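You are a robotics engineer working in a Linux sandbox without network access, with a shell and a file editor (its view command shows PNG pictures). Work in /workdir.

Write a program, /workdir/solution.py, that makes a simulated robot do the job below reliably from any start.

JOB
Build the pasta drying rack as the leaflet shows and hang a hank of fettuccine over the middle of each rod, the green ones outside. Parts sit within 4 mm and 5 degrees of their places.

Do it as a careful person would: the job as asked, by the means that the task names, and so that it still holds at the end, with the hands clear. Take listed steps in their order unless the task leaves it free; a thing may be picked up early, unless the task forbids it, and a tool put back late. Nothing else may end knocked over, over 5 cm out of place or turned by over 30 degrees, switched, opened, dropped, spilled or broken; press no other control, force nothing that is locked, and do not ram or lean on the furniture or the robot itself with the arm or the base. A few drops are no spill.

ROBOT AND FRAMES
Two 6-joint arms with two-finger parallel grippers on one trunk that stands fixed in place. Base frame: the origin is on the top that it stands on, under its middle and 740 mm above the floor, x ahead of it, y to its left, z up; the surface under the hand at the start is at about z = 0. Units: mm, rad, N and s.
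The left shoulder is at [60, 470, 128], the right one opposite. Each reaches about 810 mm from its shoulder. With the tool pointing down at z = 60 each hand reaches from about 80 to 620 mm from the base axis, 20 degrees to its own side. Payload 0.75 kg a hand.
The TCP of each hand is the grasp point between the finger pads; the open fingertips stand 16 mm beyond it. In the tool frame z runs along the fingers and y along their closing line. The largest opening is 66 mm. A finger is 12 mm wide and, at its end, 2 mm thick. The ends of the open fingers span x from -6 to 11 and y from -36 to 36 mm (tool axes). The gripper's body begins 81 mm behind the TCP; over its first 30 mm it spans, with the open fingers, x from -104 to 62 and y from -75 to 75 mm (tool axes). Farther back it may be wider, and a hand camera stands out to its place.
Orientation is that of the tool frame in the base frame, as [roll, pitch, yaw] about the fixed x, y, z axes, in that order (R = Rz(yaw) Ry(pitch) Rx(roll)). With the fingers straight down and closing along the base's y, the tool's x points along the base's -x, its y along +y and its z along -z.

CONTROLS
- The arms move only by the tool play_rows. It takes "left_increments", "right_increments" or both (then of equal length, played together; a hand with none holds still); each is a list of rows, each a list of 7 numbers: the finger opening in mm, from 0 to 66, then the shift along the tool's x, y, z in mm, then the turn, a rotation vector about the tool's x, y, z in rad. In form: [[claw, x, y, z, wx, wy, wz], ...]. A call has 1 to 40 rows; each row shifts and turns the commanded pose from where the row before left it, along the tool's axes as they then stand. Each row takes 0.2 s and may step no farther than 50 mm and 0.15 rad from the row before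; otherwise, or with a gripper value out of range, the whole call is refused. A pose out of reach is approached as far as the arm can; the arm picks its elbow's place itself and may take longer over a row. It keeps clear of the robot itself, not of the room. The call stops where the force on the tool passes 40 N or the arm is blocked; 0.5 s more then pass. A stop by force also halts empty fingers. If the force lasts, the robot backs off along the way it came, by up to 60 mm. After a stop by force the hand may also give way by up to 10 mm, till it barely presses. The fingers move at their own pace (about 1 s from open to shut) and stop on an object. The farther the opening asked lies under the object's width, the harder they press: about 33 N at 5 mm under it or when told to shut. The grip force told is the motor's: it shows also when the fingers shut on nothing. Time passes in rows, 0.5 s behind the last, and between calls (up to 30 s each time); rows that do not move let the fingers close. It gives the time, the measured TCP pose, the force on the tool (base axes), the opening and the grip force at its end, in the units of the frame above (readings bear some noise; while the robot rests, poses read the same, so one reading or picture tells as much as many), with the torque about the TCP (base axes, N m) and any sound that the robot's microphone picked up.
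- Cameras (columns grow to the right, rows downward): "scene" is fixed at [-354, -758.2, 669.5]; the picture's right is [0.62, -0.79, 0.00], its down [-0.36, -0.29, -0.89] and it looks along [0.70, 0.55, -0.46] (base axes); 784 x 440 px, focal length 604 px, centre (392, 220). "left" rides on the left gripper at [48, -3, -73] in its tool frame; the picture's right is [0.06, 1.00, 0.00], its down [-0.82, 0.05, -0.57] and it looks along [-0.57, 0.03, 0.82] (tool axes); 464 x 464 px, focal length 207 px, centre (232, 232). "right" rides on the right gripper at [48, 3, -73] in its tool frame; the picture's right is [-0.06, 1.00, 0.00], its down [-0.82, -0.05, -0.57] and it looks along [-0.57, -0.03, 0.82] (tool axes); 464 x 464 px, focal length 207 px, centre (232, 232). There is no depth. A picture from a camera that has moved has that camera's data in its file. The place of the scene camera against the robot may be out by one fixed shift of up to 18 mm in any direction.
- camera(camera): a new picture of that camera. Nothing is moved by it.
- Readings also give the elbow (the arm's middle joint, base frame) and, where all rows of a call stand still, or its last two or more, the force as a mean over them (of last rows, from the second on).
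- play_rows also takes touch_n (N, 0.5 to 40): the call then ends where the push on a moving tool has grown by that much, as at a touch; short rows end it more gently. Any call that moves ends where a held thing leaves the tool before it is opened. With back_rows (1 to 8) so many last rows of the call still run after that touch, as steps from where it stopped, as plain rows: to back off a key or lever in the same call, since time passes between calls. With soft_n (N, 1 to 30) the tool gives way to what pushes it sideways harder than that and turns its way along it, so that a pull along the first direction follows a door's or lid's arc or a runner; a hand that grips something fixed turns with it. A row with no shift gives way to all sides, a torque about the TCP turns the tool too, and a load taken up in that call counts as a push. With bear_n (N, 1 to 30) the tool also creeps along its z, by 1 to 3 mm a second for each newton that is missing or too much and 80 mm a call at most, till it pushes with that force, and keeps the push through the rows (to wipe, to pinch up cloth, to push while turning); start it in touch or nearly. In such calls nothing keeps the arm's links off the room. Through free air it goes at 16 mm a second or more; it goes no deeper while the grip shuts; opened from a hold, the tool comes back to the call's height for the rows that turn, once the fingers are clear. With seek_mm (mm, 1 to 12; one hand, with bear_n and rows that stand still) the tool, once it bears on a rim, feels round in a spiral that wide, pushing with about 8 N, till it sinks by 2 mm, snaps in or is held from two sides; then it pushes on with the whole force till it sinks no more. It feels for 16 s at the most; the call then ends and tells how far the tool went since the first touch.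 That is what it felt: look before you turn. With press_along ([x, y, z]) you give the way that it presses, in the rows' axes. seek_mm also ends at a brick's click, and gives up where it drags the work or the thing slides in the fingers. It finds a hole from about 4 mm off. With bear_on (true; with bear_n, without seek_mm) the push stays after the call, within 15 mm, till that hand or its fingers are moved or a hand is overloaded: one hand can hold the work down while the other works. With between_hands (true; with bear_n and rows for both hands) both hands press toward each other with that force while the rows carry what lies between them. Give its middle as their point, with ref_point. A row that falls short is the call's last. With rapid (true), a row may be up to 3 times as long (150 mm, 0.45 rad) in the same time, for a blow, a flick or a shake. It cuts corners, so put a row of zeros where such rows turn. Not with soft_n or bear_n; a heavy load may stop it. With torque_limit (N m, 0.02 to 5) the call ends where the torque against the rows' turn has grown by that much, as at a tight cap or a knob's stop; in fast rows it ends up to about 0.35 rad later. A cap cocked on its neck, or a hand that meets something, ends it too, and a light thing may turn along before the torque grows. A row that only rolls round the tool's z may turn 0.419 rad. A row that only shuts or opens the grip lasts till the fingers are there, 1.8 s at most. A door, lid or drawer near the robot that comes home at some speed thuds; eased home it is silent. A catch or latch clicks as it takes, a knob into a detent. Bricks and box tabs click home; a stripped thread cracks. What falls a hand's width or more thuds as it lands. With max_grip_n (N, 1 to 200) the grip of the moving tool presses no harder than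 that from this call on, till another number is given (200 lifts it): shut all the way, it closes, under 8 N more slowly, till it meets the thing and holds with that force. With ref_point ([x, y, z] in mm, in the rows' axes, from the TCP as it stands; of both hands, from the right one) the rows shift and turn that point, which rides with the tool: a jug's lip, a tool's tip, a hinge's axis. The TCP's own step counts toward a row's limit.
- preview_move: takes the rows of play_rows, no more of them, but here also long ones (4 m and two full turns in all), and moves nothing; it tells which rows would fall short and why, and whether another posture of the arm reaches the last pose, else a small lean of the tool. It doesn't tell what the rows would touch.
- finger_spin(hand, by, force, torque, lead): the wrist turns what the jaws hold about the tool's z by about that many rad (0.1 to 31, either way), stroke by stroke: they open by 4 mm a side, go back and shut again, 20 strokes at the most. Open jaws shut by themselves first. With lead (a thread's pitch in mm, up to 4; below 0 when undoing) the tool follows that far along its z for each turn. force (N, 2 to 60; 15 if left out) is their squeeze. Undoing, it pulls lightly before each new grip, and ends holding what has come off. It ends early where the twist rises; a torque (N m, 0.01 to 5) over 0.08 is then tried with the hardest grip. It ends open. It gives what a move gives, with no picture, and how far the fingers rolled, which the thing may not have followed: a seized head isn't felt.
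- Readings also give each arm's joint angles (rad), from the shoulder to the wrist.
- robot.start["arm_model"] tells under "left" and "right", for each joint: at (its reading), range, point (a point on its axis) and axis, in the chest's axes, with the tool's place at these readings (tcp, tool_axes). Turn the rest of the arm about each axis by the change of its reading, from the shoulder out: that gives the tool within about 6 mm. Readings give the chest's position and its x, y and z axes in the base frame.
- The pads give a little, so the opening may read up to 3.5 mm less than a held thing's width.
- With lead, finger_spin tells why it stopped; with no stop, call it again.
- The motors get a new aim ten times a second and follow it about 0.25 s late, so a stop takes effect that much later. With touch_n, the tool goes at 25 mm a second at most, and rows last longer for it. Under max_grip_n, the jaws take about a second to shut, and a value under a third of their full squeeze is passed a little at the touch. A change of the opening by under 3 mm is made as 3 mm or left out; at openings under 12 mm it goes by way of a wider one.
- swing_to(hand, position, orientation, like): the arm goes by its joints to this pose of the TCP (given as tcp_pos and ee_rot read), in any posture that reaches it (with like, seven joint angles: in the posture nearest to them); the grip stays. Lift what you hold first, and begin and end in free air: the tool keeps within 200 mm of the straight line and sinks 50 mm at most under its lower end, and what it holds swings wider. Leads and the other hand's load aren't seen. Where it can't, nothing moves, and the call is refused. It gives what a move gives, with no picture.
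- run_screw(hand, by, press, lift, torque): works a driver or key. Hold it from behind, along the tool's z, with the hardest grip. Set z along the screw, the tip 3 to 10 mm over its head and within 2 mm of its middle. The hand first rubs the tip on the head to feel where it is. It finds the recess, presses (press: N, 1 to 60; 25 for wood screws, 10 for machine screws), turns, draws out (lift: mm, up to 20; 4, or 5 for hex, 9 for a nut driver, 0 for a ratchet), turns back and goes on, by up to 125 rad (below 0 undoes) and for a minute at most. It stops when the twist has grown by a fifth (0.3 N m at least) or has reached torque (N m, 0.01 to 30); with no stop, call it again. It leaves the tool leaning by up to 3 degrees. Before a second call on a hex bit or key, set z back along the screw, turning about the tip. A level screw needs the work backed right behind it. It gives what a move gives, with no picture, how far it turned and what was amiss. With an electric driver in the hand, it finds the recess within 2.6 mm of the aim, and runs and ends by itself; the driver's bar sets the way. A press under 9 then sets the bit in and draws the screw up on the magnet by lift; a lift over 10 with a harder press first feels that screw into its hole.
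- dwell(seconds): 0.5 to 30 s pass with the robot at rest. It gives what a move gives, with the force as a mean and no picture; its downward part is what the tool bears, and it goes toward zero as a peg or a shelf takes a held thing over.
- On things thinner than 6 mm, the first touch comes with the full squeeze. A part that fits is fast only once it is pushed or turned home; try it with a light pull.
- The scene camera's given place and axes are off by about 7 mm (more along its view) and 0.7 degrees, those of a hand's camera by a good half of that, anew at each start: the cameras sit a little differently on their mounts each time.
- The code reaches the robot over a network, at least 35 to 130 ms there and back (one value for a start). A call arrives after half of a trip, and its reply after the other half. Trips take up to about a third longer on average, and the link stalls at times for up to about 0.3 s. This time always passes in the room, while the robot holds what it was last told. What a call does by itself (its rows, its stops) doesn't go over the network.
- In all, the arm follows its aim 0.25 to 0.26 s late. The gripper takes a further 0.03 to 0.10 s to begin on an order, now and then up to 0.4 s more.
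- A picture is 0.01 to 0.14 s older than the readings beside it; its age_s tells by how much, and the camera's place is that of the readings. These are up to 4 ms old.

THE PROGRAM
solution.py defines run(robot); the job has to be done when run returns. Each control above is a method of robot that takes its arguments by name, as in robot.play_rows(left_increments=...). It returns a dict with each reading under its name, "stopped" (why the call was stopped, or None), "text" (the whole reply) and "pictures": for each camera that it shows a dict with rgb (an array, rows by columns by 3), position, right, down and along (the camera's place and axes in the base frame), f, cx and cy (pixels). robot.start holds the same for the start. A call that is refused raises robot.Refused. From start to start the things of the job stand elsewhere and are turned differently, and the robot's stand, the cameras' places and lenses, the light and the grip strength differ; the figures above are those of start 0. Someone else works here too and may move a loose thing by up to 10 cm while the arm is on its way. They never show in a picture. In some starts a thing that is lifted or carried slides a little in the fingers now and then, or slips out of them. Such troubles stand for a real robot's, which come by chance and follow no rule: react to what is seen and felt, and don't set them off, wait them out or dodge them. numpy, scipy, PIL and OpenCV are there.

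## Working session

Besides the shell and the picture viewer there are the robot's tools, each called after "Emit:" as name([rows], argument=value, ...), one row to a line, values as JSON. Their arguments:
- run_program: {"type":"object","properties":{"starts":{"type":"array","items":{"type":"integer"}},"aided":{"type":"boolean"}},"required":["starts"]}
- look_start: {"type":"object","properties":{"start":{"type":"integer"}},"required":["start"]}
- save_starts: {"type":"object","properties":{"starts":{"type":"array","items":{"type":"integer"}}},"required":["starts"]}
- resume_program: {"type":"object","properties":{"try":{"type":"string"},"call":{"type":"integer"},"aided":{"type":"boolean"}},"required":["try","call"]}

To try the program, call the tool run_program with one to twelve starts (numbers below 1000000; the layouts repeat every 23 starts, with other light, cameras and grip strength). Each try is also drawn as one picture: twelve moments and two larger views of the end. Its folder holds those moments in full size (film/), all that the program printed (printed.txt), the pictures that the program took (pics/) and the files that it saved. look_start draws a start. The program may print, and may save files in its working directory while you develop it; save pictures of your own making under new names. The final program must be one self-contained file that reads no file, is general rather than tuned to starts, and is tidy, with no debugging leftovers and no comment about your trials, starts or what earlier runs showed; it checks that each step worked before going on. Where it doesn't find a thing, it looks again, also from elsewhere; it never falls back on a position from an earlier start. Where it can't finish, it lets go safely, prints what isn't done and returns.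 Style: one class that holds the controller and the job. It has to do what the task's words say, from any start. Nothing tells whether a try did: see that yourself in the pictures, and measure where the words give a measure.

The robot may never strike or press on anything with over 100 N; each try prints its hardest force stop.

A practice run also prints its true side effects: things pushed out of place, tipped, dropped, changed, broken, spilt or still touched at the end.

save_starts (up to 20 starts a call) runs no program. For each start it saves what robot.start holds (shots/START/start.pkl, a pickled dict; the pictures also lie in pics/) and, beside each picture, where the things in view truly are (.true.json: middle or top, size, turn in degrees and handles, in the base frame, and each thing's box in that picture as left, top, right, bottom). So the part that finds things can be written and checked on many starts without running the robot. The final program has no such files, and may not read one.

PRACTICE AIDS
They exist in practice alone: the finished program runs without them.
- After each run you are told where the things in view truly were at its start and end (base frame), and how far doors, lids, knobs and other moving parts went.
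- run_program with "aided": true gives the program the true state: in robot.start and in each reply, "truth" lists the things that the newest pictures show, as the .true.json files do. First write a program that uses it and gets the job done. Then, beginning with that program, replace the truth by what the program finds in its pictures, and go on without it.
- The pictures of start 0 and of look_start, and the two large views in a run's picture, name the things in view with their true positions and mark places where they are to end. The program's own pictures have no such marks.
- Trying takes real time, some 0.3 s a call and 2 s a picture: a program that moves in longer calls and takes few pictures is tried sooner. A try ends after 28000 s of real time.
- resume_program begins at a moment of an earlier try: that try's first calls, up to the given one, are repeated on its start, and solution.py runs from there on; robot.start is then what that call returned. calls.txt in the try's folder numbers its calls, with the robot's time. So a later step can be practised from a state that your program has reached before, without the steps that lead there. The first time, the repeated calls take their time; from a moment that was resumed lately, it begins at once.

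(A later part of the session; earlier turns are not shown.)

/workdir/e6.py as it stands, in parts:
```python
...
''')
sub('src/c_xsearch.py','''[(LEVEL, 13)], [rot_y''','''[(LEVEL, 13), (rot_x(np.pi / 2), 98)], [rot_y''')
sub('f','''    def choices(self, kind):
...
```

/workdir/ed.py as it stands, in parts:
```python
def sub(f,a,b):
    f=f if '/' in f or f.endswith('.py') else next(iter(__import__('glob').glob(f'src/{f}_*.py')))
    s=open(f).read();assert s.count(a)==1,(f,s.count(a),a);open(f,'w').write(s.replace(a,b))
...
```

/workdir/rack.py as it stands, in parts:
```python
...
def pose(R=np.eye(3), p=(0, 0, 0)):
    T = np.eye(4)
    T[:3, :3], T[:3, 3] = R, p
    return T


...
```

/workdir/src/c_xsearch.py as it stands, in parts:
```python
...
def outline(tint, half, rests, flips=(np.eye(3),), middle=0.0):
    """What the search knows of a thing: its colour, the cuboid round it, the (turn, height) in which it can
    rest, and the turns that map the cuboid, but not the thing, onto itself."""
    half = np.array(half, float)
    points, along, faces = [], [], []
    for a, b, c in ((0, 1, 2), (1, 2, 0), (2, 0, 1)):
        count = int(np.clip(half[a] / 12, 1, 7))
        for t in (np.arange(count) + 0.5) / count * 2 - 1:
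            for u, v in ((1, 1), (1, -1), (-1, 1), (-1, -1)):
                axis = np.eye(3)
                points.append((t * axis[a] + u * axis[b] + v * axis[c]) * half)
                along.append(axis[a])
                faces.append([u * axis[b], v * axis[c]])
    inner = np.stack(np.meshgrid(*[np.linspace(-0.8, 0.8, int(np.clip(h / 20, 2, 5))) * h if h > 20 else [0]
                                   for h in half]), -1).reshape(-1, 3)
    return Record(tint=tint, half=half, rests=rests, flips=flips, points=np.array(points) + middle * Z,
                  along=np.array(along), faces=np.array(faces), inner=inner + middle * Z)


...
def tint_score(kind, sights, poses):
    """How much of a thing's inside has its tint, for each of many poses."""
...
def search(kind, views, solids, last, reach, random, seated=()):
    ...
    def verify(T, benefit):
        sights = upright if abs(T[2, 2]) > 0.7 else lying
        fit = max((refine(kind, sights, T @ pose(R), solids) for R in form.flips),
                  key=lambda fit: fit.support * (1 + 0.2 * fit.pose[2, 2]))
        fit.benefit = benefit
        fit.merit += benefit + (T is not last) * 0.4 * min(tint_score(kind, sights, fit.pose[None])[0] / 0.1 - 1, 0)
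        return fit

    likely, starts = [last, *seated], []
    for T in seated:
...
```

```bash
cd /workdir && python3 t.py 2>&1 | cut -c1-200 | grep -v '^\['; python3 - <<'E'
from ed import *
sub('src/c_xsearch.py','int(np.clip(h / 20, 2, 5))','int(np.clip(h / 20, 3, 5))')
E
sh build.sh; echo; python3 t.py 2>&1 | cut -c1-200 | grep -v '^\['; sed -n 1,40p hb.py; sed -n 1,40p lb.py
```

```text
409 -30.0  -1 q0.87 o0.17 t0.00 |  -1 q0.87 o0.17 t0.00 |  -1 q0.87 o0.17 t0.00 |  -1 q0.87 o0.17 t0.00
409 30.0  -4 q0.21 o0.00 t0.00 | -56 q0.48 o0.00 t0.00 | -56 q0.42 o0.00 t0.00 | -41 q0.44 o0.01 t0.00
409 -80.0  -4 q0.33 o0.01 t0.00 | -60 q0.43 o0.01 t0.00 | -60 q0.31 o0.00 t0.00 | -42 q0.33 o0.00 t0.00
409 80.0  -3 q0.20 o0.00 t0.00 |  43 q0.32 o0.00 t0.00 |  49 q0.35 o0.03 t0.00 |  59 q0.23 o0.02 t0.00
418 -30.0  -2 q0.86 o0.34 t0.01 |  -2 q0.86 o0.32 t0.01 |  -2 q0.86 o0.34 t0.01 | -53 q0.66 o0.18 t0.02
418 30.0   1 q0.36 o0.12 t0.16 | -56 q0.37 o0.08 t0.12 | -52 q0.48 o0.07 t0.15 | -34 q0.41 o0.08 t0.15
418 -80.0   1 q0.35 o0.02 t0.00 | -23 q0.40 o0.00 t0.00 | -28 q0.38 o0.01 t0.00 | -36 q0.35 o0.00 t0.00
418 80.0  -0 q0.32 o0.00 t0.00 | -34 q0.22 o-0.00 t0.00 | -34 q0.09 o0.00 t0.00 | -34 q0.20 o-0.00 t0.00
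427 -30.0  -2 q0.86 o0.25 t0.01 |  -2 q0.87 o0.24 t0.00 |  -2 q0.86 o0.25 t0.01 |  -2 q0.87 o0.24 t0.00
427 30.0  10 q0.37 o0.08 t0.00 |  46 q0.44 o0.05 t0.00 |  59 q0.32 o0.06 t0.00 |  43 q0.45 o0.01 t0.00
427 -80.0   3 q0.38 o0.00 t0.00 |  48 q0.42 o0.02 t0.01 |  61 q0.32 o0.01 t0.01 |  22 q0.45 o0.10 t0.00
427 80.0  -4 q0.33 o0.00 t0.00 |  34 q0.41 o0.04 t0.00 |  37 q0.35 o0.02 t0.00 |  42 q0.46 o0.06 t0.00
436 -30.0  -2 q0.86 o0.38 t0.00 |  -2 q0.86 o0.38 t0.00 |  -2 q0.86 o0.38 t0.00 |  -2 q0.87 o0.38 t0.00
436 30.0   6 q0.36 o0.08 t0.15 | -52 q0.45 o0.09 t0.15 | -54 q0.46 o0.08 t0.15 | -40 q0.44 o0.08 t0.18
436 -80.0   1 q0.40 o0.03 t0.00 | -24 q0.40 o0.01 t0.00 | -33 q0.38 o0.00 t0.00 | -45 q0.41 o0.01 t0.00
436 80.0 -10 q0.12 o0.00 t0.00 | -33 q0.07 o0.00 t0.00 | -34 q0.20 o0.00 t0.00 | -24 q0.42 o0.00 t0.00

409 -30.0  -1 q0.87 o0.22 t0.12 |  -1 q0.87 o0.22 t0.12 |  -1 q0.87 o0.22 t0.12 |  -1 q0.87 o0.22 t0.12
409 30.0  -4 q0.21 o0.00 t0.00 | -56 q0.48 o0.00 t0.00 | -56 q0.42 o0.00 t0.00 | -41 q0.44 o0.01 t0.00
409 -80.0  -4 q0.33 o0.01 t0.00 | -60 q0.43 o0.01 t0.00 | -60 q0.31 o0.00 t0.00 | -42 q0.33 o0.00 t0.00
409 80.0  -3 q0.20 o0.00 t0.00 |  43 q0.32 o0.00 t0.00 |  49 q0.35 o0.03 t0.00 |  59 q0.23 o0.02 t0.00
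418 -30.0  -2 q0.86 o0.36 t0.06 |  -2 q0.86 o0.34 t0.06 |  -2 q0.86 o0.36 t0.06 | -53 q0.66 o0.18 t0.02
418 30.0   1 q0.36 o0.11 t0.12 | -56 q0.37 o0.07 t0.10 | -52 q0.48 o0.06 t0.11 | -34 q0.41 o0.06 t0.11
418 -80.0   1 q0.35 o0.03 t0.01 | -23 q0.40 o0.00 t0.00 | -28 q0.38 o0.01 t0.00 | -36 q0.35 o0.01 t0.01
418 80.0  -0 q0.32 o0.00 t0.00 | -34 q0.22 o-0.00 t0.00 | -34 q0.09 o0.00 t0.00 | -34 q0.20 o-0.00 t0.00
427 -30.0  -2 q0.86 o0.25 t0.01 |  -2 q0.87 o0.25 t0.01 |  -2 q0.86 o0.25 t0.01 |  -2 q0.87 o0.25 t0.01
427 30.0  10 q0.37 o0.08 t0.00 |  46 q0.44 o0.05 t0.00 |  59 q0.32 o0.06 t0.00 |  43 q0.45 o0.01 t0.00
427 -80.0   3 q0.38 o0.00 t0.00 |  48 q0.42 o0.02 t0.01 |  61 q0.32 o0.01 t0.01 |  22 q0.45 o0.10 t0.00
427 80.0  -4 q0.33 o0.00 t0.00 |  34 q0.41 o0.04 t0.00 |  37 q0.35 o0.02 t0.00 |  42 q0.46 o0.06 t0.00
436 -30.0  -2 q0.86 o0.41 t0.07 |  -2 q0.86 o0.41 t0.07 |  -2 q0.86 o0.41 t0.07 |  -2 q0.87 o0.41 t0.07
436 30.0   6 q0.36 o0.06 t0.11 | -52 q0.45 o0.07 t0.10 | -54 q0.46 o0.07 t0.11 | -40 q0.44 o0.05 t0.13
436 -80.0   1 q0.40 o0.03 t0.01 | -24 q0.40 o0.01 t0.00 | -33 q0.38 o0.00 t0.01 | -45 q0.41 o0.01 t0.01
436 80.0 -10 q0.12 o0.00 t0.00 | -33 q0.07 o0.00 t0.00 | -34 q0.20 o0.00 t0.00 | -24 q0.42 o0.00 t0.00
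"benchmark of the in-hand search: collects candidates"
from dev import *
import glob
rng=np.random.default_rng(int(sys.argv[1]));out=[]
runs=[d[5:-8] for d in sorted(glob.glob('runs/03[578]*/dev.pkl'))]
t0=time.time()
while time.time()-t0<400:
    run=runs[rng.integers(len(runs))];L=[l.split() for l in open(f'runs/{run}/log.txt') if ' look ' in l and '*' in l]
    P,_,_=pics(run)
    for w in [L[i] for i in rng.choice(len(L),3)]:
        n=int(w[0]);name,_,s=pickle.load(open(f'runs/{run}/ov/{n:03d}.pkl','rb'));b=Dev.__new__(Dev);restore(b,s)
        h=b.hands[name=='right'];H=next(x for x in b.hands if x.load);p=H.load
        if (p.quality or 0)<.7: continue
        v=make_view(P[n]);v.eye=Record(pose=b.camera(h));b.mask_robot(v,h);pads=b.tool(H)@shift(8*Z);T=b.where(p)
        solids=[(o.shape.boxes,b.where(o)) for o in b.parts if o is not p and not o.lost]
        S=[clues(v,p.kind,[])]
        for big in (0,1):
            tw=rng.normal(size=6)*np.array([5,0,5,0,5*DEG,0])*(1+3*big);g=pads@motion(tw)@inverse(pads)@T
            slid=lambda t:pads@motion(t)@inverse(pads)@g
            size=np.array([20,0,20,0,.45,0]);tws=rng.normal(size=(2500,6))*size
            for stage in range(3):
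                best=np.array(sorted(tws,key=lambda t:-edge_score(p.kind,S,slid(t)))[:12]);tws=np.vstack([best,np.repeat(best,40,0)+rng.normal(size=(480,6))*size*.2*.5**stage])
            F=[refine(p.kind,S,slid(t),solids) for t in best];turned=max(F,key=lambda f:f.support)
            G=[refine(p.kind,S,U,solids) for U in slides(p.kind,turned.pose,5)]
            near=rng.normal(size=(300,6))*size/4;near=sorted(near,key=lambda t:-edge_score(p.kind,S,slid(t)))[:3]
            N=[refine(p.kind,S,slid(t),solids) for t in [np.zeros(6),*near]]
            def rel(A,U): return twist_between(np.eye(4),inverse(pads)@U@inverse(A)@pads)
            def rec(f): return (f.quality,f.support,rel(g,f.pose),rel(T,f.pose))
            out.append(dict(run=run,n=n,kind=p.kind,own=h is H,big=big,tw=tw,F=[rec(f) for f in F],G=[rec(f) for f in G],N=[rec(f) for f in N]))
pickle.dump(out,open(f'hb{sys.argv[1]}.pkl','wb'));print(len(out))
"leaflet search benchmark: build the cases"
from vw import *
import glob,re,json
out=[]
for f in sorted(glob.glob('runs/03[0-7]_*/log.txt')):
    run=f[5:-8];looks=[]
    for l in open(f):
        w=l.split()
        if w[1]=='look': looks.append(int(w[0]))
        if 'recognise leaflet' in l: break
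    else: continue
    try: b,V=views_of(run,looks[-3:])
    except Exception as e: print(run,e);continue
    s=int(run.split('start')[1])%23
    T=[t for g in glob.glob(f'shots/{s}/pics/*.true.json') for v in json.load(open(g)).values() if isinstance(v,list) for t in v if isinstance(t,dict) and t['name']=='leaflet']
    tray=[p for p in b.parts if p.kind=='pasta tray'][0]
    known=[(o.shape.boxes,b.where(o)) for o in b.parts if not o.lost]
    out.append((run,np.array(T[0]['centre']) if T else None,tray.pose,known,[(dict(rgb=v.rgb,f=v.f,cx=v.centre[0]+.5,cy=v.centre[1]+.5),v.eye.pose,np.minimum(v.depth,6e4).astype(np.float16)) for v in V]))
pickle.dump(out,open('lb.pkl','wb'));print(len(out),sum(c[1] is None for c in out))
print(sorted({(int(c[0].split('start')[1])%23,*(c[1]-c[2][:3,3]).round(-1)[:2].tolist()) for c in out if c[1] is not None}))
```

```bash
cd /workdir && python3 - <<'E'
from ed import *
f='src/c_xsearch.py'
sub(f,'int(np.clip(h / 20, 3, 5))','int(np.clip(h / 20, 2, 5))')
sub(f,'''        fit.benefit = benefit
        fit.merit += benefit + (T is not last) * 0.4 * min(tint_score(kind, sights, fit.pose[None])[0] / 0.1 - 1, 0)
''','''        fit.benefit = benefit
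        fit.merit += benefit
        if not (T is last or (benefit and fit.quality > 0.78)):
            fit.merit += 0.4 * min(tint_score(kind, sights, fit.pose[None])[0] / 0.1 - 1, 0)
''')
E
sh build.sh; cat src/d_core.py
```

```text
# ---------------------------------------------------------------- the job

PATIENCE = 30  # steps that may pass without headway; a bump counts as five more


class Trouble(Exception):
    """A step did not go as it should."""


class RackBuilder:
    """Holds the estimate of the scene, drives the arms and does the job."""

    OFFSET_SD = np.array([1.3, 0.8, 0.8, 2.7, 2.2, 3.5]) * DEG
    FLEX = np.array([0, 0, 0, 8, 8, 0]) / 1000
    FLEX_SD = np.array([0, 1.5, 3, 8, 8, 0]) / 1000
    SLACK_SD = np.array([0.002, 0.002, 0.002, 0.004, 0.003, 0.004])
    MOUNT_SD = np.array([3.5, 4, 5, 0.005, 0.005, 0.005])
    SAG = np.array([0, 2.2, 2.6, 9.7, 1.7, 0]) / 1000
    FRICTION = np.array([2.2, 3.8, 2.8, 2.2, 3.6, 2.6]) / 1000
    LOAD_FRICTION = np.array([0, 1.2, 1.2, 0, 0, 0]) / 1000
    REVERSAL = np.array([0.7, 2, 2.5, 3, 3, 3]) / 1000

    def __init__(self, robot):
        self.robot = robot
        self.random = np.random.default_rng(0)
        self.hands = [self.make_hand(name, robot.start) for name in ("left", "right")]
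        self.read(robot.start)
        for hand in self.hands:
            hand.aim = hand.measured_at = hand.reading
            hand.command = hand.reading - 0.75 * self.SAG * gravity_torques(hand.shoulder, hand.reading)
        self.clear_estimate()

    def make_hand(self, name, start):
        joints = start["arm_model"][name]
        sign = np.sign(joints["axis"][0][2])
        return Record(name=name, shoulder=np.add(start["chest position"], joints["point"][1]),
                      signs=np.array([sign, 1, 1, sign, 1, sign]), claw=66.0, load=None, grip=None, shifts=0,
                      given_mount=inverse(self.reported_pose(name, start)) @ camera_pose(start["pictures"][name]),
                      focus=0 * Z, way=np.zeros(6), rest=np.zeros(6))

    def other(self, hand):
        return self.hands[hand is self.hands[0]]

    # ------------------------------------------------------------ the estimate

    def clear_estimate(self):
        """Knows nothing of the scene. Till it is surveyed, the hands stay high and away from the back."""
        self.covariance = np.zeros((0, 0))
        for hand in self.hands:
            hand.errors, hand.mount = np.outer((0, 1, 0), self.FLEX), hand.given_mount
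            hand.slot = self.add_states(np.diag(np.r_[self.OFFSET_SD, self.FLEX_SD, self.SLACK_SD, self.MOUNT_SD] ** 2))
        self.eyes = [Record(pose=np.eye(4), slot=self.add_states(np.zeros((6, 6)))) for _ in range(4)]
        self.parts, self.steps, self.base, self.target = [], [], None, None
        self.floor, self.fences, self.patience = 200.0, WALLS, PATIENCE

    def add_states(self, covariance):
        n = len(self.covariance)
        self.covariance = np.pad(self.covariance, (0, len(covariance)))
        self.covariance[n:, n:] = covariance
        return np.arange(n, len(self.covariance))

    def add_part(self, kind, T, covariance, ground=None):
        part = Record(kind=kind, shape=MODELS[kind], holder=None, seat=None, quality=None, lost=False, finder=None,
                      origin=T, searches=0, failures=0, bad_grips=[], slot=self.add_states(np.zeros((6, 6))))
        self.parts.append(part)
        self.reset(part, T, covariance, ground=ground)
        return part

    def reset(self, part, T, covariance, holder=None, ground=None):
        """Starts a part's estimate anew at pose T, fixed to a hand, to another part or to the room."""
        if part.holder:
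            part.holder.load = None
        if part.seat:
            part.seat.part = None
        if holder:
            holder.load = part
        part.holder, part.ground, part.seat, part.doubts, part.lift, part.checked = holder, ground, None, 0, LIFT, False
        part.pose = inverse(self.frame(part)) @ T
        self.transform(part.slot, np.zeros((6, 6)), covariance)

    @staticmethod
    def lodge(part, seat, to_stay):
        """Notes that a part sits in a seat, to stay there or to be lifted out again."""
        part.lift = FITS[part.kind].rise
        if to_stay:
            part.seat, seat.part = seat, part

    def transform(self, slot, J, noise):
        """Maps the errors of six states by J and adds noise to them."""
        self.covariance[slot] = J @ self.covariance[slot]
        self.covariance[:, slot] = self.covariance[:, slot] @ J.T
        self.covariance[np.ix_(slot, slot)] += noise

    def loosen(self, part, covariance):
        self.transform(part.slot, np.eye(6), covariance)

    def jostle(self):
        """Allows for the rack having been nudged, and for its parts having shifted within their play."""
        self.loosen(self.base, spread(self.base.pose, 0.6, 0, 0, 0.15))
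        for part in self.parts:
            if part.seat:
                fit, home = FITS[part.kind], part.seat.home
                pivot = adjoint(shift(fit.pivot))
                part.pose = part.pose @ motion(np.clip(0.15 * twist_between(part.pose, home), -0.6, 0.6))
                self.transform(part.slot, 0.85 * np.eye(6), 0.28 * pivot @ fit.slack @ pivot.T)

    @staticmethod
    def reported_pose(name, reply):
        return pose(Rotation.from_euler("xyz", reply[name + "_ee_rot"]).as_matrix(), reply[name + "_tcp_pos"])

    def read(self, reply):
        """Takes from a reply the fingers' openings, and the joint angles that give the tools' poses."""
        for hand in self.hands:
            hand.width = reply[hand.name + "_gripper_width"]
            q = np.delete(reply[hand.name + "_joint angles"], 2) * hand.signs
            for _ in range(2):
                miss = twist_between(forward(hand.shoulder, q), self.reported_pose(hand.name, reply))
                q = q + np.linalg.solve(tool_twists(hand.shoulder, q), miss)
            hand.reading = q

    @staticmethod
    def slack_kept(hand, q):
        """The share of each joint's slack, as last measured, that still holds in posture q."""
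        return np.exp(-np.abs(q - hand.measured_at) / 0.3 - norm(q - hand.measured_at) / 0.8)

    def age_slack(self, hand):
        keep = 0.97 * self.slack_kept(hand, hand.reading)
        hand.errors[2] *= keep
        self.transform(hand.slot[12:18], np.diag(keep), np.diag((1 - keep ** 2) * self.SLACK_SD ** 2))
        hand.measured_at = hand.reading

    def joint_error(self, hand, q):
        return (hand.errors[0] + hand.errors[1] * gravity_torques(hand.shoulder, q)
                + hand.errors[2] * self.slack_kept(hand, q))

    def joints(self, hand):
        return hand.reading + self.joint_error(hand, hand.reading)

    def tool(self, hand):
        return forward(hand.shoulder, self.joints(hand))

    def camera(self, hand):
        return self.tool(hand) @ hand.mount

    def frame(self, part):
        return self.tool(part.holder) if part.holder else self.where(part.ground) if part.ground else np.eye(4)

    def where(self, part):
        return self.frame(part) @ part.pose

    def tool_jacobian(self, hand):
        twists = joint_twists(hand.shoulder, self.joints(hand))
        J = np.zeros((6, len(self.covariance)))
        J[:, hand.slot[:18]] = np.hstack([twists, twists * gravity_torques(hand.shoulder, hand.reading), twists])
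        return J

    def camera_jacobian(self, hand):
        J = self.tool_jacobian(hand)
        J[:, hand.slot[18:]] = adjoint(self.camera(hand))
        return J

    def part_jacobian(self, part):
        J = (self.tool_jacobian(part.holder) if part.holder else self.part_jacobian(part.ground) if part.ground
             else np.zeros((6, len(self.covariance))))
        J[:, part.slot] = adjoint(self.where(part))
        return J

    def sight_jacobian(self, hand, part):
        """How the states move a part, in its own axes, against a hand's camera."""
        return adjoint(inverse(self.where(part))) @ (self.part_jacobian(part) - self.camera_jacobian(hand))

    def update(self, A, fit, floor):
        """Kalman update by an edge fit; A maps the states to the fitted twist."""
        damping = np.linalg.inv(np.eye(6) + fit.information @ floor)
        information, evidence = damping @ fit.information, damping @ fit.evidence
        PA = self.covariance @ A.T
        gain = PA @ np.linalg.inv(np.eye(6) + information @ A @ PA)
        step = gain @ evidence
        self.covariance -= gain @ information @ PA.T
        self.covariance = (self.covariance + self.covariance.T) / 2
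        for hand in self.hands:
            hand.errors += step[hand.slot[:18]].reshape(3, 6)
            hand.mount = hand.mount @ motion(step[hand.slot[18:]])
        for thing in self.parts + self.eyes:
            thing.pose = thing.pose @ motion(step[thing.slot])

    def add_eye(self, hand):
        """Keeps a camera's present pose among the states, so that later pictures correct it too."""
        eye = Record(pose=self.camera(hand), slot=self.eyes.pop(0).slot)
        J = adjoint(inverse(eye.pose)) @ self.camera_jacobian(hand)
        self.covariance[eye.slot] = J @ self.covariance
        self.covariance[:, eye.slot] = self.covariance @ J.T
        self.eyes.append(eye)
        return eye

    # ------------------------------------------------------------ looking

    def mask_robot(self, view, hand):
        """Marks in the view's depth image what the hand's own fingers and the other arm hide."""
        balls = moved(inverse(view.eye.pose), self.arm_balls(self.other(hand)))
        cells = np.stack(np.meshgrid(*[np.arange(1.5, n, 4) for n in view.size]), -1)
        rays = unit(np.dstack([(cells - view.centre) / view.f, np.ones(cells.shape[:2])])).astype(np.float32)
        along = rays @ balls[:, :3].T.astype(np.float32)
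        inside = np.square(balls[:, 3] + 1) + np.square(along) - np.square(balls[:, :3]).sum(1)
        reach = np.where((inside > 0) & (along > 0), along - np.sqrt(np.abs(inside)), np.inf).min(-1)
        depth = cv2.erode((reach * rays[..., 2]).astype(np.float32), np.ones((2, 2)))
        view.depth = cv2.resize(depth, tuple(view.size.tolist()), interpolation=cv2.INTER_NEAREST)
        for hull in FINGER_HULLS:
            for side in (1, -1):
                points = apply(inverse(hand.mount), (hull + Y * hand.width / 2) * [1, side, 1])
                outline = cv2.convexHull(np.rint(project(view, points)).astype(np.int32))
                cv2.fillConvexPoly(view.depth, outline, 0)
                cv2.polylines(view.depth, [outline], True, 0, 5)
        rail = project(view, apply(inverse(hand.mount), np.array([17.0, 0, -75])))
        view.depth[max(int(rail[1]) - 12, 380):] = 0

    def fit_fingers(self, view, hand):
        """Finds where the camera sits on the hand from the outline of the empty fingers."""
        ends = FINGER_EDGES + Y * hand.width / 2
        edges = [(edge, [Z, -Z], False) for edge in np.vstack([ends, ends * [1, -1, 1]])]
        shape = model([box((0, 1), (0, 1), (0, 1))], edges)
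        M = inverse(hand.mount)
        A = np.zeros((6, len(self.covariance)))
        A[:, hand.slot[18:]] = -adjoint(hand.mount)
        fit = fit_edges(view, shape, M, A @ self.covariance @ A.T)
        if fit and fit.quality > 0.5:
            self.update(A, fit, np.diag([0.3, 0.1, 0.3, 0.003, 0.003, 0.003]) ** 2)

    def occluders(self, part, camera):
        back = inverse(camera)
        T = self.where(part)
        solids = []
        for thing in self.parts:
            if thing is not part and not thing.lost:
                U = self.where(thing)
                sight, at = T[:3, 3] - camera[:3, 3], U[:3, 3] - camera[:3, 3]
                aside = at - sight * np.clip(at @ sight / (sight @ sight), 0, 1)
                if norm(aside) < thing.shape.radius + part.shape.radius:
                    solids.append((thing.shape.boxes, back @ U))
        return solids

    def leeway(self, part, far=False):
        """How a part may have moved unseen: slid down or turned in the fingers, slid along its rod,
        or been nudged where it lies."""
        if part.holder:
            J = adjoint(inverse(part.pose) @ shift(8 * Z))
            down = np.r_[self.tool(part.holder)[2, :3] * [1, 0, 1], 0 * Z]
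            slide = np.diag(np.square([2.5, 0.5, 2.5, 1.5 * DEG, (15 if far else 5) * DEG, DEG]))
            return J @ (slide + np.outer(down, down) * (13 if far else 4) ** 2) @ J.T
        if part.seat and part.kind.endswith("hank"):
            return np.diag(np.square([9, 2, 1, 2 * DEG, DEG, DEG]))
        if part.kind not in FITS:
            return spread(self.where(part), 5, 0, 0, 2)
        return spread(self.where(part), 4, 2, 2.5, 3)

    def measure(self, view, hand, part):
        """Fits one part to a view and, if the fit is good, updates the estimate by it. A part
        that is held or fits poorly is fitted again as if it had moved."""
        camera, A = self.camera(hand), self.sight_jacobian(hand, part)
        M, doubt, others = inverse(camera) @ self.where(part), A @ self.covariance @ A.T, self.occluders(part, camera)
        vague = np.trace(doubt[:3, :3]) > 14 ** 2
        fit = None if vague and part.kind in FITS else fit_edges(view, part.shape, M, doubt, others)
        if fit is None or fit.count < (30 if vague else 12):
            return
        leeways = [self.leeway(part)] if part.holder or (fit.quality < 0.75 and fit.count >= 30) else []
        if part.holder is hand or (part.holder and fit.count >= 45):
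            leeways.append(self.leeway(part, far=True))
        margin = max(0.07, 0.5 / np.sqrt(fit.count)) if part.holder else 0.14
        for leeway in leeways:
            again = fit.quality < 0.9 and fit_edges(view, part.shape, M, doubt + leeway, others)
            if again and again.quality - 0.006 * again.surprise > max(fit.quality + margin, 0.62):
                self.loosen(part, leeway)
                fit = again
        view.fits.append((part, fit))
        if fit.edges > 1:
            part.quality = np.average([fit.quality, 0.75], weights=[fit.count, 15])
            part.doubts = 0 if fit.quality > 0.7 else part.doubts + (fit.quality < 0.5 and fit.count >= 25)
        if fit.quality >= 0.55:
            sight = apply(M, fit.points).mean(0) @ M[:3, :3]
            level, turn = MODEL_ERRORS.get(part.kind, (0.1, 0.001))
            floor = np.diag(np.repeat([level, turn], 3) ** 2)
            floor[:3, :3] += np.outer(sight, sight) * (0.05 if part.holder is hand else 0.25 / part.shape.girth) ** 2
            self.update(A, fit, floor)

    def look(self, hand, calibrate=False):
        """Takes a picture with a hand's camera and fits all known parts to it, sure ones first."""
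        view = make_view(self.robot.camera(camera=hand.name)["pictures"][hand.name])
        for either in self.hands:
            self.age_slack(either)
        if calibrate:
            self.fit_fingers(view, hand)
        view.eye = self.add_eye(hand)
        self.mask_robot(view, hand)
        for part in self.parts:
            part.quality = None
            if part.holder:
                self.loosen(part, np.diag(np.repeat([0.1, 0.001], 3) ** 2))
        self.measure_all(view, hand, self.parts)
        for holder in self.hands:
            if holder.load and (holder.load.quality or 1) < 0.58 and holder.shifts < 5:
                self.search_in_hand(view, hand, holder)
        return view

    def search_in_hand(self, view, hand, holder):
        """Looks for a held part that has slid or turned far between the fingers; the step must then be planned anew."""
        part, tool = holder.load, self.tool(holder)
        gripped = nearest_twin(part.kind, tool @ inverse(holder.grip.tool), self.where(part))
        solids = [(other.shape.boxes, self.where(other)) for other in self.parts if not (other is part or other.lost)]
        found = search_between_pads(part.kind, view, solids, gripped, tool @ shift(8 * Z), self.random)
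        holder.shifts += 1
        if found.quality > 0.68:
            self.reset(part, found.pose, self.leeway(part), holder)
            self.measure(view, hand, part)
        raise Trouble(f"the {part.kind} is not seen as it was in the fingers")

    def measure_all(self, view, hand, parts):
        """Till the base has tied the two arms' frames together, each hand measures only what it has found."""
        for part in sorted(parts, key=lambda part: (part.doubts, part.kind != "base", -part.shape.radius)):
            known = self.steps or (part.ground or part).finder is hand
            if known and not part.lost and norm((self.where(part) - view.eye.pose)[:3, 3]) < 520:
                self.measure(view, hand, part)

    # ------------------------------------------------------------ clearance

    def arm_balls(self, hand):
        q = self.joints(hand)
        return np.vstack([link_balls(hand.shoulder, q), foot_balls(hand.shoulder),
                          moved(forward(hand.shoulder, q), gripper_balls(hand.width))])

    def solids(self, but=()):
        """What the arms keep clear of. What is lost from sight may still stand where it stood;
        while the leaflet's place is unsure, that may be anywhere at the back of the table."""
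        known = [part for part in self.parts if not part.lost or part.ground or part.kind in GROUNDS]
        back = [] if self.steps and any(part.kind == "leaflet" for part in known) else [BACK_OF_TABLE]
        return self.fences + back + [(part.shape.boxes, self.where(part)) for part in known
                                     if all(part is not other for other in but)]

    def clearance_test(self, hand, opening, solids, carried=None, alone=False):
        """A function that gives the arm's least gap to the room in a posture."""
        own = gripper_balls(opening)
        if carried is not None:
            own = np.vstack([own, carried])
        other = self.other(hand)
        robot = np.vstack([TRUNK_BALLS, foot_balls(other.shoulder) if alone else self.arm_balls(other)])
        foot = foot_balls(hand.shoulder)

        def gap(q):
            tool = moved(forward(hand.shoulder, q), own)
            balls = np.vstack([tool, link_balls(hand.shoulder, q)])
            return min(gap_to_solids(balls, solids), (tool[:, 2] - tool[:, 3]).min() - self.floor,
                       gap_between(balls, robot) - 12, gap_between(tool, foot))
        return gap

    def clearance_now(self, hand):
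        load = hand.load
        return self.clearance_test(hand, max(hand.claw, hand.width), self.solids(but=[load]),
                                   moved(load.pose, part_balls(load.shape)) if load else None)

    def route(self, hand, goal):
        """A collision-free way in joint space from where the arm is to the goal, or None."""
        start, gap = self.joints(hand), self.clearance_now(hand)
        reach = np.array([550, 550, 400, 200, 220, 120])
        ends = [(q, min(gap(q), 22) - 2) for q in (start, goal)]
        known = {}

        def free(a, b):
            key = a.tobytes() + b.tobytes()
            if key not in known:
                path = np.linspace(a, b, int(norm((b - a) * reach) / 18) + 2)
                order = np.argsort(np.arange(len(path)) * 0.618 % 1)
                known[key] = all(gap(q) > min([20] + [g + 0.12 * norm((q - end) * reach) for end, g in ends])
                                 for q in path[order])
            return known[key]

        def raised(q, by):
            T = forward(hand.shoulder, q)
            straight_up, drawn_out = (solve(hand.shoulder, shift(400 * by * way) @ T)
                                      for way in (Z, T[:3, 2] * [-1, -1, 0]))
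            return [q] if not by else [up for up in (straight_up, q - by * np.eye(6)[1], drawn_out) if up is not None]

        lifts = (0, 0.1, 0.2, 0.35, 0.5, 0.7)
        for a, b in sorted(((a, b) for a in lifts for b in lifts), key=sum):
            for first in raised(start, a):
                for last in raised(goal, b):
                    if free(start, first) and free(last, goal) and free(first, last):
                        return [first, last, goal]
        for _ in range(300):
            first, last = (np.clip(q + self.random.normal(size=6) * 0.3 - 0.3 * np.eye(6)[1], JOINT_LOW, JOINT_HIGH)
                           for q in (start, goal))
            if free(start, first) and free(last, goal) and free(first, last):
                return [first, last, goal]
        return None

    # ------------------------------------------------------------ moving

    def play(self, hand, commands, **options):
        """Sends joint commands, one a row, as the tool's steps between them."""
        for i in range(0, len(commands), 40):
            poses = [forward(hand.shoulder, q) for q in [hand.command, *commands[i:i + 40]]]
            rows = [[float(hand.claw), *twist_between(A, B).tolist()] for A, B in zip(poses, poses[1:])]
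            reply = self.robot.play_rows(**{hand.name + "_increments": rows}, **options)
            hand.command = np.array(commands[i:i + 40][-1])
            self.read(reply)
            if reply["stopped"] or "out of reach" in reply["text"]:
                hand.command = hand.aim = hand.reading
                self.patience -= 5 * any(word in (reply["stopped"] or "") for word in ("force", "blocked"))
                raise Trouble(f"the {hand.name} arm was stopped: {reply['stopped'] or 'out of reach'}")
            if hand.load and not hand.claw and not self.grips(hand):
                raise Trouble(f"the {hand.load.kind} has left the {hand.name} hand")

    @staticmethod
    def grips(hand):
        return -5 < hand.width - hand.grip.width < 4

    def lead(self, hand, q):
        """How far the command must be ahead of the joints, against their sag and friction."""
        torque = gravity_torques(hand.shoulder, q)
        return (self.FRICTION + self.LOAD_FRICTION * np.abs(torque)) * hand.way - self.SAG * torque

    def follow(self, hand, path, pace, free=True):
        """Moves through true joint angles at `pace` mm a row. What the arm falls short by in
        free air is added to the next commands."""
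        corners, way_length = [hand.command], norm(path[-1] - self.joints(hand))
        for q in path:
            wanted = q - self.joint_error(hand, q)
            hand.rest = hand.rest * np.exp(-norm(wanted + hand.rest - hand.aim) / 0.7)
            hand.way = np.clip(hand.way + (wanted + hand.rest - hand.aim) / self.REVERSAL, -1, 1)
            hand.aim = wanted + hand.rest
            corners.append(hand.aim + self.lead(hand, wanted))
        fine = np.vstack([np.linspace(a, b, int(np.abs(b - a).max() / 0.03) + 2) for a, b in zip(corners, corners[1:])])
        poses = [forward(hand.shoulder, q) for q in fine]
        steps = [twist_between(A, B) for A, B in zip(poses, poses[1:])]
        length = np.r_[0, np.cumsum([max(norm(s[:3]), 300 * norm(s[3:]), 200 * np.abs(dq).max(), 1e-9)
                                     for s, dq in zip(steps, np.diff(fine, axis=0))])]
        rows = int(length[-1] / pace) + 1
        strides = np.r_[0.35, 0.7, np.ones(rows - 1), 0.6, 0.3] if rows > 2 else np.ones(rows)
        marks = np.cumsum(strides) / strides.sum() * length[-1]
        self.play(hand, np.array([np.interp(marks, length, column) for column in fine.T]).T)
        if free:
            tip = shift(apply(hand.load.pose, hand.focus) if hand.load else 0 * Z)
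            twists = adjoint(inverse(tip)) @ tool_twists(hand.shoulder, wanted)
            miss = np.clip(twists @ (wanted - hand.reading), *np.outer((-1, 1), np.repeat([6, 0.02], 3)))
            gains = np.repeat([0.45 if way_length > 0.15 else 0.75, 0.2], 3)
            hand.rest = hand.rest + np.linalg.solve(twists, gains * miss)

    def travel(self, hand, goal):
        """Moves to a posture by a clear way; tells whether there is one."""
        path = self.route(hand, goal)
        if path:
            self.follow(hand, path, 30 if hand.load else 40)
        return bool(path)

    def glide(self, hand, T, pace=14.0, free=True):
        """Moves the tool in a straight line to pose T."""
        start = self.tool(hand)
        twist = twist_between(start, T)
        count = int(norm(twist[:3]) / 15) + 1
        path = [solve(hand.shoulder, start @ motion(twist * (i + 1) / count), 0.04) for i in range(count)]
        if path[-1] is None:
            raise Trouble(f"the {hand.name} arm cannot reach its aim")
        self.follow(hand, [q for q in path if q is not None], pace, free)

    def settle(self, hand, T, tolerance, tries=3):
        """Glides to T and corrects until the tool is within the tolerance. If it stays short
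        of T, the fingertips have met something, and it eases off."""
        rest = hand.rest
        for _ in range(tries):
            self.glide(hand, T)
            miss = twist_between(T, self.tool(hand))
            if norm(miss[:3]) < tolerance and norm(miss[3:]) < DEG:
                return
        if miss[2] < -tolerance:
            hand.rest = rest
            self.glide(hand, T @ shift((miss[2] - 1.5) * Z), free=False)

    def set_fingers(self, hand, opening, **options):
        hand.claw = opening
        self.play(hand, [hand.command], **options)

    def withdraw(self, hand, height):
        """Takes a hand out of the work as far as the way is clear: an empty one backwards,
        and then straight up to that height."""
        gap, T, path = self.clearance_now(hand), self.tool(hand), []
        least = min(gap(self.joints(hand)), 4) - 2
        for step, count in ((-10 * T[:3, 2], 0 if hand.load or least >= 2 else 4), (10 * Z, 30)):
            for _ in range(count):
                q = solve(hand.shoulder, shift(step) @ T)
                if q is None or gap(q) < least or T[2, 3] > height:
                    break
                T = shift(step) @ T
                path.append(q)
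        if path:
            self.follow(hand, path, 16)

    # ------------------------------------------------------------ the two arms

    @staticmethod
    def swept_balls(hand, postures, opening=66.0):
        grippers = [moved(forward(hand.shoulder, q), gripper_balls(opening)) for q in postures]
        return np.vstack(grippers + [link_balls(hand.shoulder, q) for q in postures])

    def park(self, hand):
        q = np.array([-0.25 * np.sign(hand.shoulder[1]), -0.55, 1.75, 0, 1.5, 0])
        if norm(self.joints(hand) - q) > 0.15 and not self.travel(hand, q):
            raise Trouble(f"the {hand.name} arm cannot get out of the way")

    def make_way(self, hand, postures):
        """Parks the other arm if it stands near any of this arm's coming postures."""
        if gap_between(self.swept_balls(hand, postures), self.arm_balls(self.other(hand))) < 25:
            self.park(self.other(hand))

    def go(self, hand, q):
        """Travels to a posture, with the other arm parked first if it bars the way."""
        self.make_way(hand, [q])
        if not self.travel(hand, q):
            self.park(self.other(hand))
            if not self.travel(hand, q):
                raise Trouble(f"there is no clear way for the {hand.name} arm")
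```

```bash
cd /workdir && grep -n -i "trouble" runs/044_start315/log.txt | head -20; ls runs/044_start315 | head; ls runs/044_start315/ov | tail -3; cat dev.py | head -150
```

```text
41:49 TROUBLE the post is not seen as it was in the fingers
42:52 TROUBLE there is no place to set the post down
43:55 TROUBLE there is no place to set the post down
44:58 TROUBLE there is no place to set the post down
45:61 TROUBLE there is no place to set the post down
46:64 TROUBLE there is no place to set the post down
47:66 TROUBLE there is no place to set the post down
48:68 TROUBLE there is no place to set the post down
49:69 TROUBLE there is no place to set the post down
50:70 TROUBLE there is no place to set the post down
51:71 TROUBLE there is no place to set the post down
52:72 TROUBLE there is no place to set the post down
53:73 TROUBLE there is no place to set the post down
54:74 TROUBLE there is no place to set the post down
55:75 TROUBLE there is no place to set the post down
56:76 TROUBLE there is no place to set the post down
57:77 TROUBLE there is no place to set the post down
58:78 TROUBLE there is no place to set the post down
59:79 TROUBLE there is no place to set the post down
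60:80 TROUBLE there is no place to set the post down
calls.txt
dev.pkl
film
film.png
log.txt
log2.txt
ov
pics
printed.txt
solution.py
039.pkl
045.jpg
045.pkl
"development harness: logging, truth, overlays"
import sys,pickle,time,copy,os
sys.path.insert(0,'/workdir')
from rack import *
import rack
np.set_printoptions(precision=2,suppress=True,linewidth=200)
KIND={'drying rack base':'base','rack post':'post','notched arm':'bar','drying rod':'rod','egg fettuccine hank':'yellow hank','spinach fettuccine hank':'green hank','pasta tray':'pasta tray','rod tray':'rod tray'}
class Tap:
    def __init__(s,robot): s.r=robot;s.start=robot.start;s.n=0;s.log=[];s.last=robot.start;s.Refused=robot.Refused;s.t=0
    def __getattr__(s,name):
        f=getattr(s.r,name)
        def call(**k):
            r=f(**k);s.n+=1;s.last=r;s.t=r.get('time',s.t)
            s.log.append((s.n,name,k,{a:b for a,b in r.items() if a not in('pictures',)}))
            if r.get('stopped') or 'sound' in r['text'] or 'thud' in r['text']: print('  !!',s.n,name,r.get('stopped'),[l for l in r['text'].split('\n') if 'sound' in l or 'thud' in l])
            return r
        return call
def overlay(b,view,hand,rgb,z=2):
    im=cv2.resize((255*(rgb/255.)**.8).astype(np.uint8),None,fx=z,fy=z,interpolation=cv2.INTER_CUBIC)
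    for part,fit in view.fits:
        if fit is None: continue
        M=inverse(view.eye.pose)@b.where(part);U=(project(view,apply(M,fit.points))+.5)*z-.5
        for u,a in zip(U,fit.agree): cv2.circle(im,(int(round(u[0]*16)),int(round(u[1]*16))),14,(0,255,255) if a>.5 else (255,0,0),-1,cv2.LINE_AA,4)
        cv2.putText(im,'%.2f'%fit.quality,tuple(U.mean(0).astype(int).tolist()),0,.5,(255,255,255),1)
    return im
def snapshot(b):
    memo={id(m):k for k,m in MODELS.items()};memo[id(b.robot)]=0
    return copy.deepcopy({k:v for k,v in vars(b).items() if k not in('robot','snaps','verbose','logf','survey','todo')},memo)
def restore(b,s):
    s.setdefault("patience",30)
    for p in s["parts"]: vars(p).setdefault("checked",False);vars(p).setdefault("origin",np.eye(4))
    for h in s["hands"]:
        vars(h).setdefault("shifts",0)
        if h.grip: vars(h.grip).setdefault("makeshift",False)
    vars(b).update(copy.deepcopy(s))
    for p in b.parts: p.shape=MODELS[p.kind]
def describe(s):
    U=s.pose@s.grip.tool
    return f"{s.hand.name[0]} w{s.grip.width}{'M'*s.grip.makeshift} l{np.degrees(np.arccos(-U[2,2])):.0f}{'f' if U[2,0]>.01 else ''} c{s.cost:.1f}+{s.crowding:.1f} at {s.pose[:3,3].round()}"
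def ypr(T): return '(%.0f,%.0f,%.0f y%.0f t%.0f)'%(*T[:3,3],np.degrees(np.arctan2(T[1,0],T[0,0])),np.degrees(tilt_of(T)))
class Dev(RackBuilder):
    def __init__(s,robot): s.logf=open('log.txt','w',1);super().__init__(Tap(robot))
    def say(s,*a): print(s.robot.n,*a,file=s.logf)
    def look(s,hand,*a,**k):
        snap=snapshot(s);v=super().look(hand,*a,**k);n=s.robot.n
        os.makedirs('ov',exist_ok=True);cv2.imwrite(f'ov/{n:03d}.jpg',overlay(s,v,hand,s.robot.last['pictures'][hand.name]['rgb'])[...,::-1],[1,88])
        pickle.dump((hand.name,snap,snapshot(s)),open(f'ov/{n:03d}.pkl','wb'))
        s.say(f'  look {hand.name[0]}',' '.join(f"{p.kind[:2]}{'*' if p.holder else ''}{int(f.quality*100)}/{f.count}" for p,f in v.fits if f and f.count>=12))
        s.note_truth();return v
    def note_truth(s):
        seen=s.robot.__dict__.setdefault('seen',[])
        for t in s.robot.last.get('truth',[]):
            c=np.array(t['centre'],float)
            if not any(n==t['name'] and norm(c-d)<(1.3 if n in('leaflet','pasta tray','rod tray') else 2.5) for n,d in seen):
                if not any(h.load and KIND.get(t['name'])==h.load.kind and norm(s.where(h.load)[:3,3]-c)<9 for h in s.hands) and s.steps:
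                    s.say('     truth',t['name'],t['centre'],t.get('yaw'),t.get('tilt'))
                seen.append((t['name'],c))
    def judge(s):
        T={}
        for c in('scene','left','right'):
            for t in s.robot.camera(camera=c).get('truth',[]): T[t['name'],tuple(t['centre'])]=t
        base=[t for t in T.values() if t['name']=='drying rack base']
        if not base: return
        B=pose(rot_z(base[0]['yaw']*DEG),base[0]['centre']);out=[]
        homes={'post':[(95,0,89)],'bar':[(95,0,170)],'rod':[(0,30,177),(0,80,177)],'yellow hank':[(0,30,131)],'green hank':[(0,80,131)]}
        for t in sorted(T.values(),key=lambda t:t['name']):
            k=KIND.get(t['name'])
            if k in homes:
                p=np.abs(apply(inverse(B),np.array(t['centre'],float)));a=(t['yaw']-base[0]['yaw']+45)%90-45
                out.append('%s%.0f/%d/%d'%(k[:2],min(norm(p-h) for h in homes[k]),abs(a),t['tilt']*(k!='rod')))
        print('JUDGE',*out);s.say('JUDGE',*out)
    def carry(s,hand,T,*a,**k):
        m=super().carry(hand,T,*a,**k);D=inverse(s.seat_pose(s.target))@s.where(hand.load);tips=FITS[hand.load.kind].tips
        s.say('  at',*(apply(D,tips)-tips).round(1),'miss',m.mean(0).round(1),'F',np.round(s.robot.last[hand.name+'_ft_force']));return m
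    def adjust(s,seat): s.say('ADJUST',(twist_between(s.seat_pose(seat),s.where(seat.part))*[1,1,1,57,57,57]).round(1));print(s.robot.n,'adjust',seat.kind);super().adjust(seat)
    def pick(s,st):
        s.say('PICK',st.part.kind,describe(st),'t',s.robot.t,'cpu %.0f'%time.process_time());super().pick(st)
        s.say('held',st.hand.width,(twist_between(inverse(st.grip.tool),st.part.pose)*[1,1,1,57,57,57]).round(1))
    def insert(s,st): s.say('INSERT' if st.seat is s.target else 'STAGE-IN-SEAT',describe(st),'swing',(st.swing/DEG).round());super().insert(st)
    def leave_seated(s,h,seat,w):
        part=h.load;super().leave_seated(h,seat,w)
        s.say('END',(twist_between(s.seat_pose(seat),s.where(part))*[1,1,1,57,57,57]).round(1),ypr(s.where(part)))
    def set_down(s,st): s.say('SETDOWN',describe(st),ypr(st.pose));print(s.robot.n,'setdown',st.hand.load.kind);super().set_down(st)
    def find(s,p): s.say('FIND',p.kind,ypr(s.where(p)));print(s.robot.n,'find',p.kind);super().find(p);s.say('found',ypr(s.where(p)))
    def inspect(s,h,seats):
        r=super().inspect(h,seats)
        s.say('INSPECT',*[(twist_between(s.seat_pose(t),s.where(t.part))*[1,1,1,57,57,57]).round(1) if t.part else 'redo' for t in seats])
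        if any(t.part is None for t in seats): print(s.robot.n,'redo')
        return r
    def recognise(s,p,views,reach,*a):
        r=super().recognise(p,views,reach,*a);f=LAST[0];s.say('  recognise',p.kind,reach,r,'%.2f/%.2f'%(f.merit,getattr(f,'quality',0)),ypr(f.pose));return r
    def survey(s,*a):
        super().survey(*a)
        s.say('SURVEY',*[p.kind[:2]+ypr(s.where(p))+'L'*p.lost for p in s.parts])
    def attempt(s,action,*a):
        def f(*a):
            try: return action(*a)
            except Trouble as e: s.say('TROUBLE',e);print(s.robot.n,end=' ');raise
        return super().attempt(f,*a)
    def save(s): pickle.dump((s.robot.log,{}),open('dev.pkl','wb'));s.say('DONE t',s.robot.t,'cpu %.0f'%time.process_time())
    @classmethod
    def resume(c,robot,run,call):
        s=c.__new__(c);s.robot=Tap(robot);s.robot.n=call;s.logf=open('log.txt','w',1)
        restore(s,pickle.load(open(f'/workdir/runs/{run}/ov/{call:03d}.pkl','rb'))[2]);s.survey=lambda *a:None
        return s
LAST=[None]
def _keep(f):
    def g(*a,**k): LAST[0]=f(*a,**k);return LAST[0]
    return g
rack.search_rack=_keep(rack.search_rack);rack.search=_keep(rack.search);rack.search_leaflet=_keep(rack.search_leaflet)
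_st=rack.search_tray
def _st2(*a):
    f=_st(*a);print('  tray',f.kind,'%.2f %.2f'%(f.merit,f.kit),ypr(f.pose),file=open('log2.txt','a'));return f
rack.search_tray=_st2
def guarded(b,job):
    import traceback
    try: job(b)
    except Exception: traceback.print_exc(file=sys.stdout)
    b.save()
def full(b): b.run();b.judge()
def down(az,lean,p): return pose(rot_z(az*DEG)@rot_y((180-lean)*DEG),p)
def extra(r): return ' | '.join(l for l in r['text'].split('\n') if not l.startswith(('time','left_','right_','chest','left j','right j')))
def pics(run):
    "call number -> picture dict"
    import glob,json
    from PIL import Image
    log,snaps=pickle.load(open(f'/workdir/runs/{run}/dev.pkl','rb'))
    fs=[f for f in sorted(glob.glob(f'/workdir/runs/{run}/pics/*.png'),key=lambda f:int(f.split('/')[-1].split('_')[0])) if '/000_' not in f]
    ns=[n for n,name,k,r in log if name=='camera'][-len(fs):]
    class P(dict):
        def __missing__(s,n):
            f=fs[ns.index(n)];return dict(json.load(open(f[:-3]+'json')),rgb=np.array(Image.open(f).convert('RGB')))
    return P(),log,snaps
class Faulty(Dev):
    "lets go of chosen parts on purpose, to practise the recovery"
    plans=[]
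    def __init__(s,robot):
        super().__init__(robot);n=os.path.getsize('/workdir/counter');open('/workdir/counter','a').write('x')
        s.todo=list(s.plans[n%len(s.plans)]);print('plan',s.todo)
    def fault(s,when,hand):
        f=(when,hand.load.kind)
        if f in s.todo:
            s.todo.remove(f);s.say('FAULT',f);print(s.robot.n,'FAULT',f);hand.claw=hand.grip.width+5
            s.robot.play_rows(**{hand.name+'_increments':[[float(hand.claw),0,0,0,0,0,0]]});s.set_fingers(hand,0.0)
    def tumble(s,hand):
        kind=hand.load.kind;f=next((f for f in s.todo if f[0] in('tumble','rack') and f[1]==kind),None)
        if not f: return
        rng=np.random.default_rng();gap=s.clearance_now(hand);T=s.where(hand.load)
        for _ in range(3000):
            a=rng.choice([-1,1])*rng.uniform(65,180 if kind=='bar' else 100)*DEG*(kind!='rod')
```

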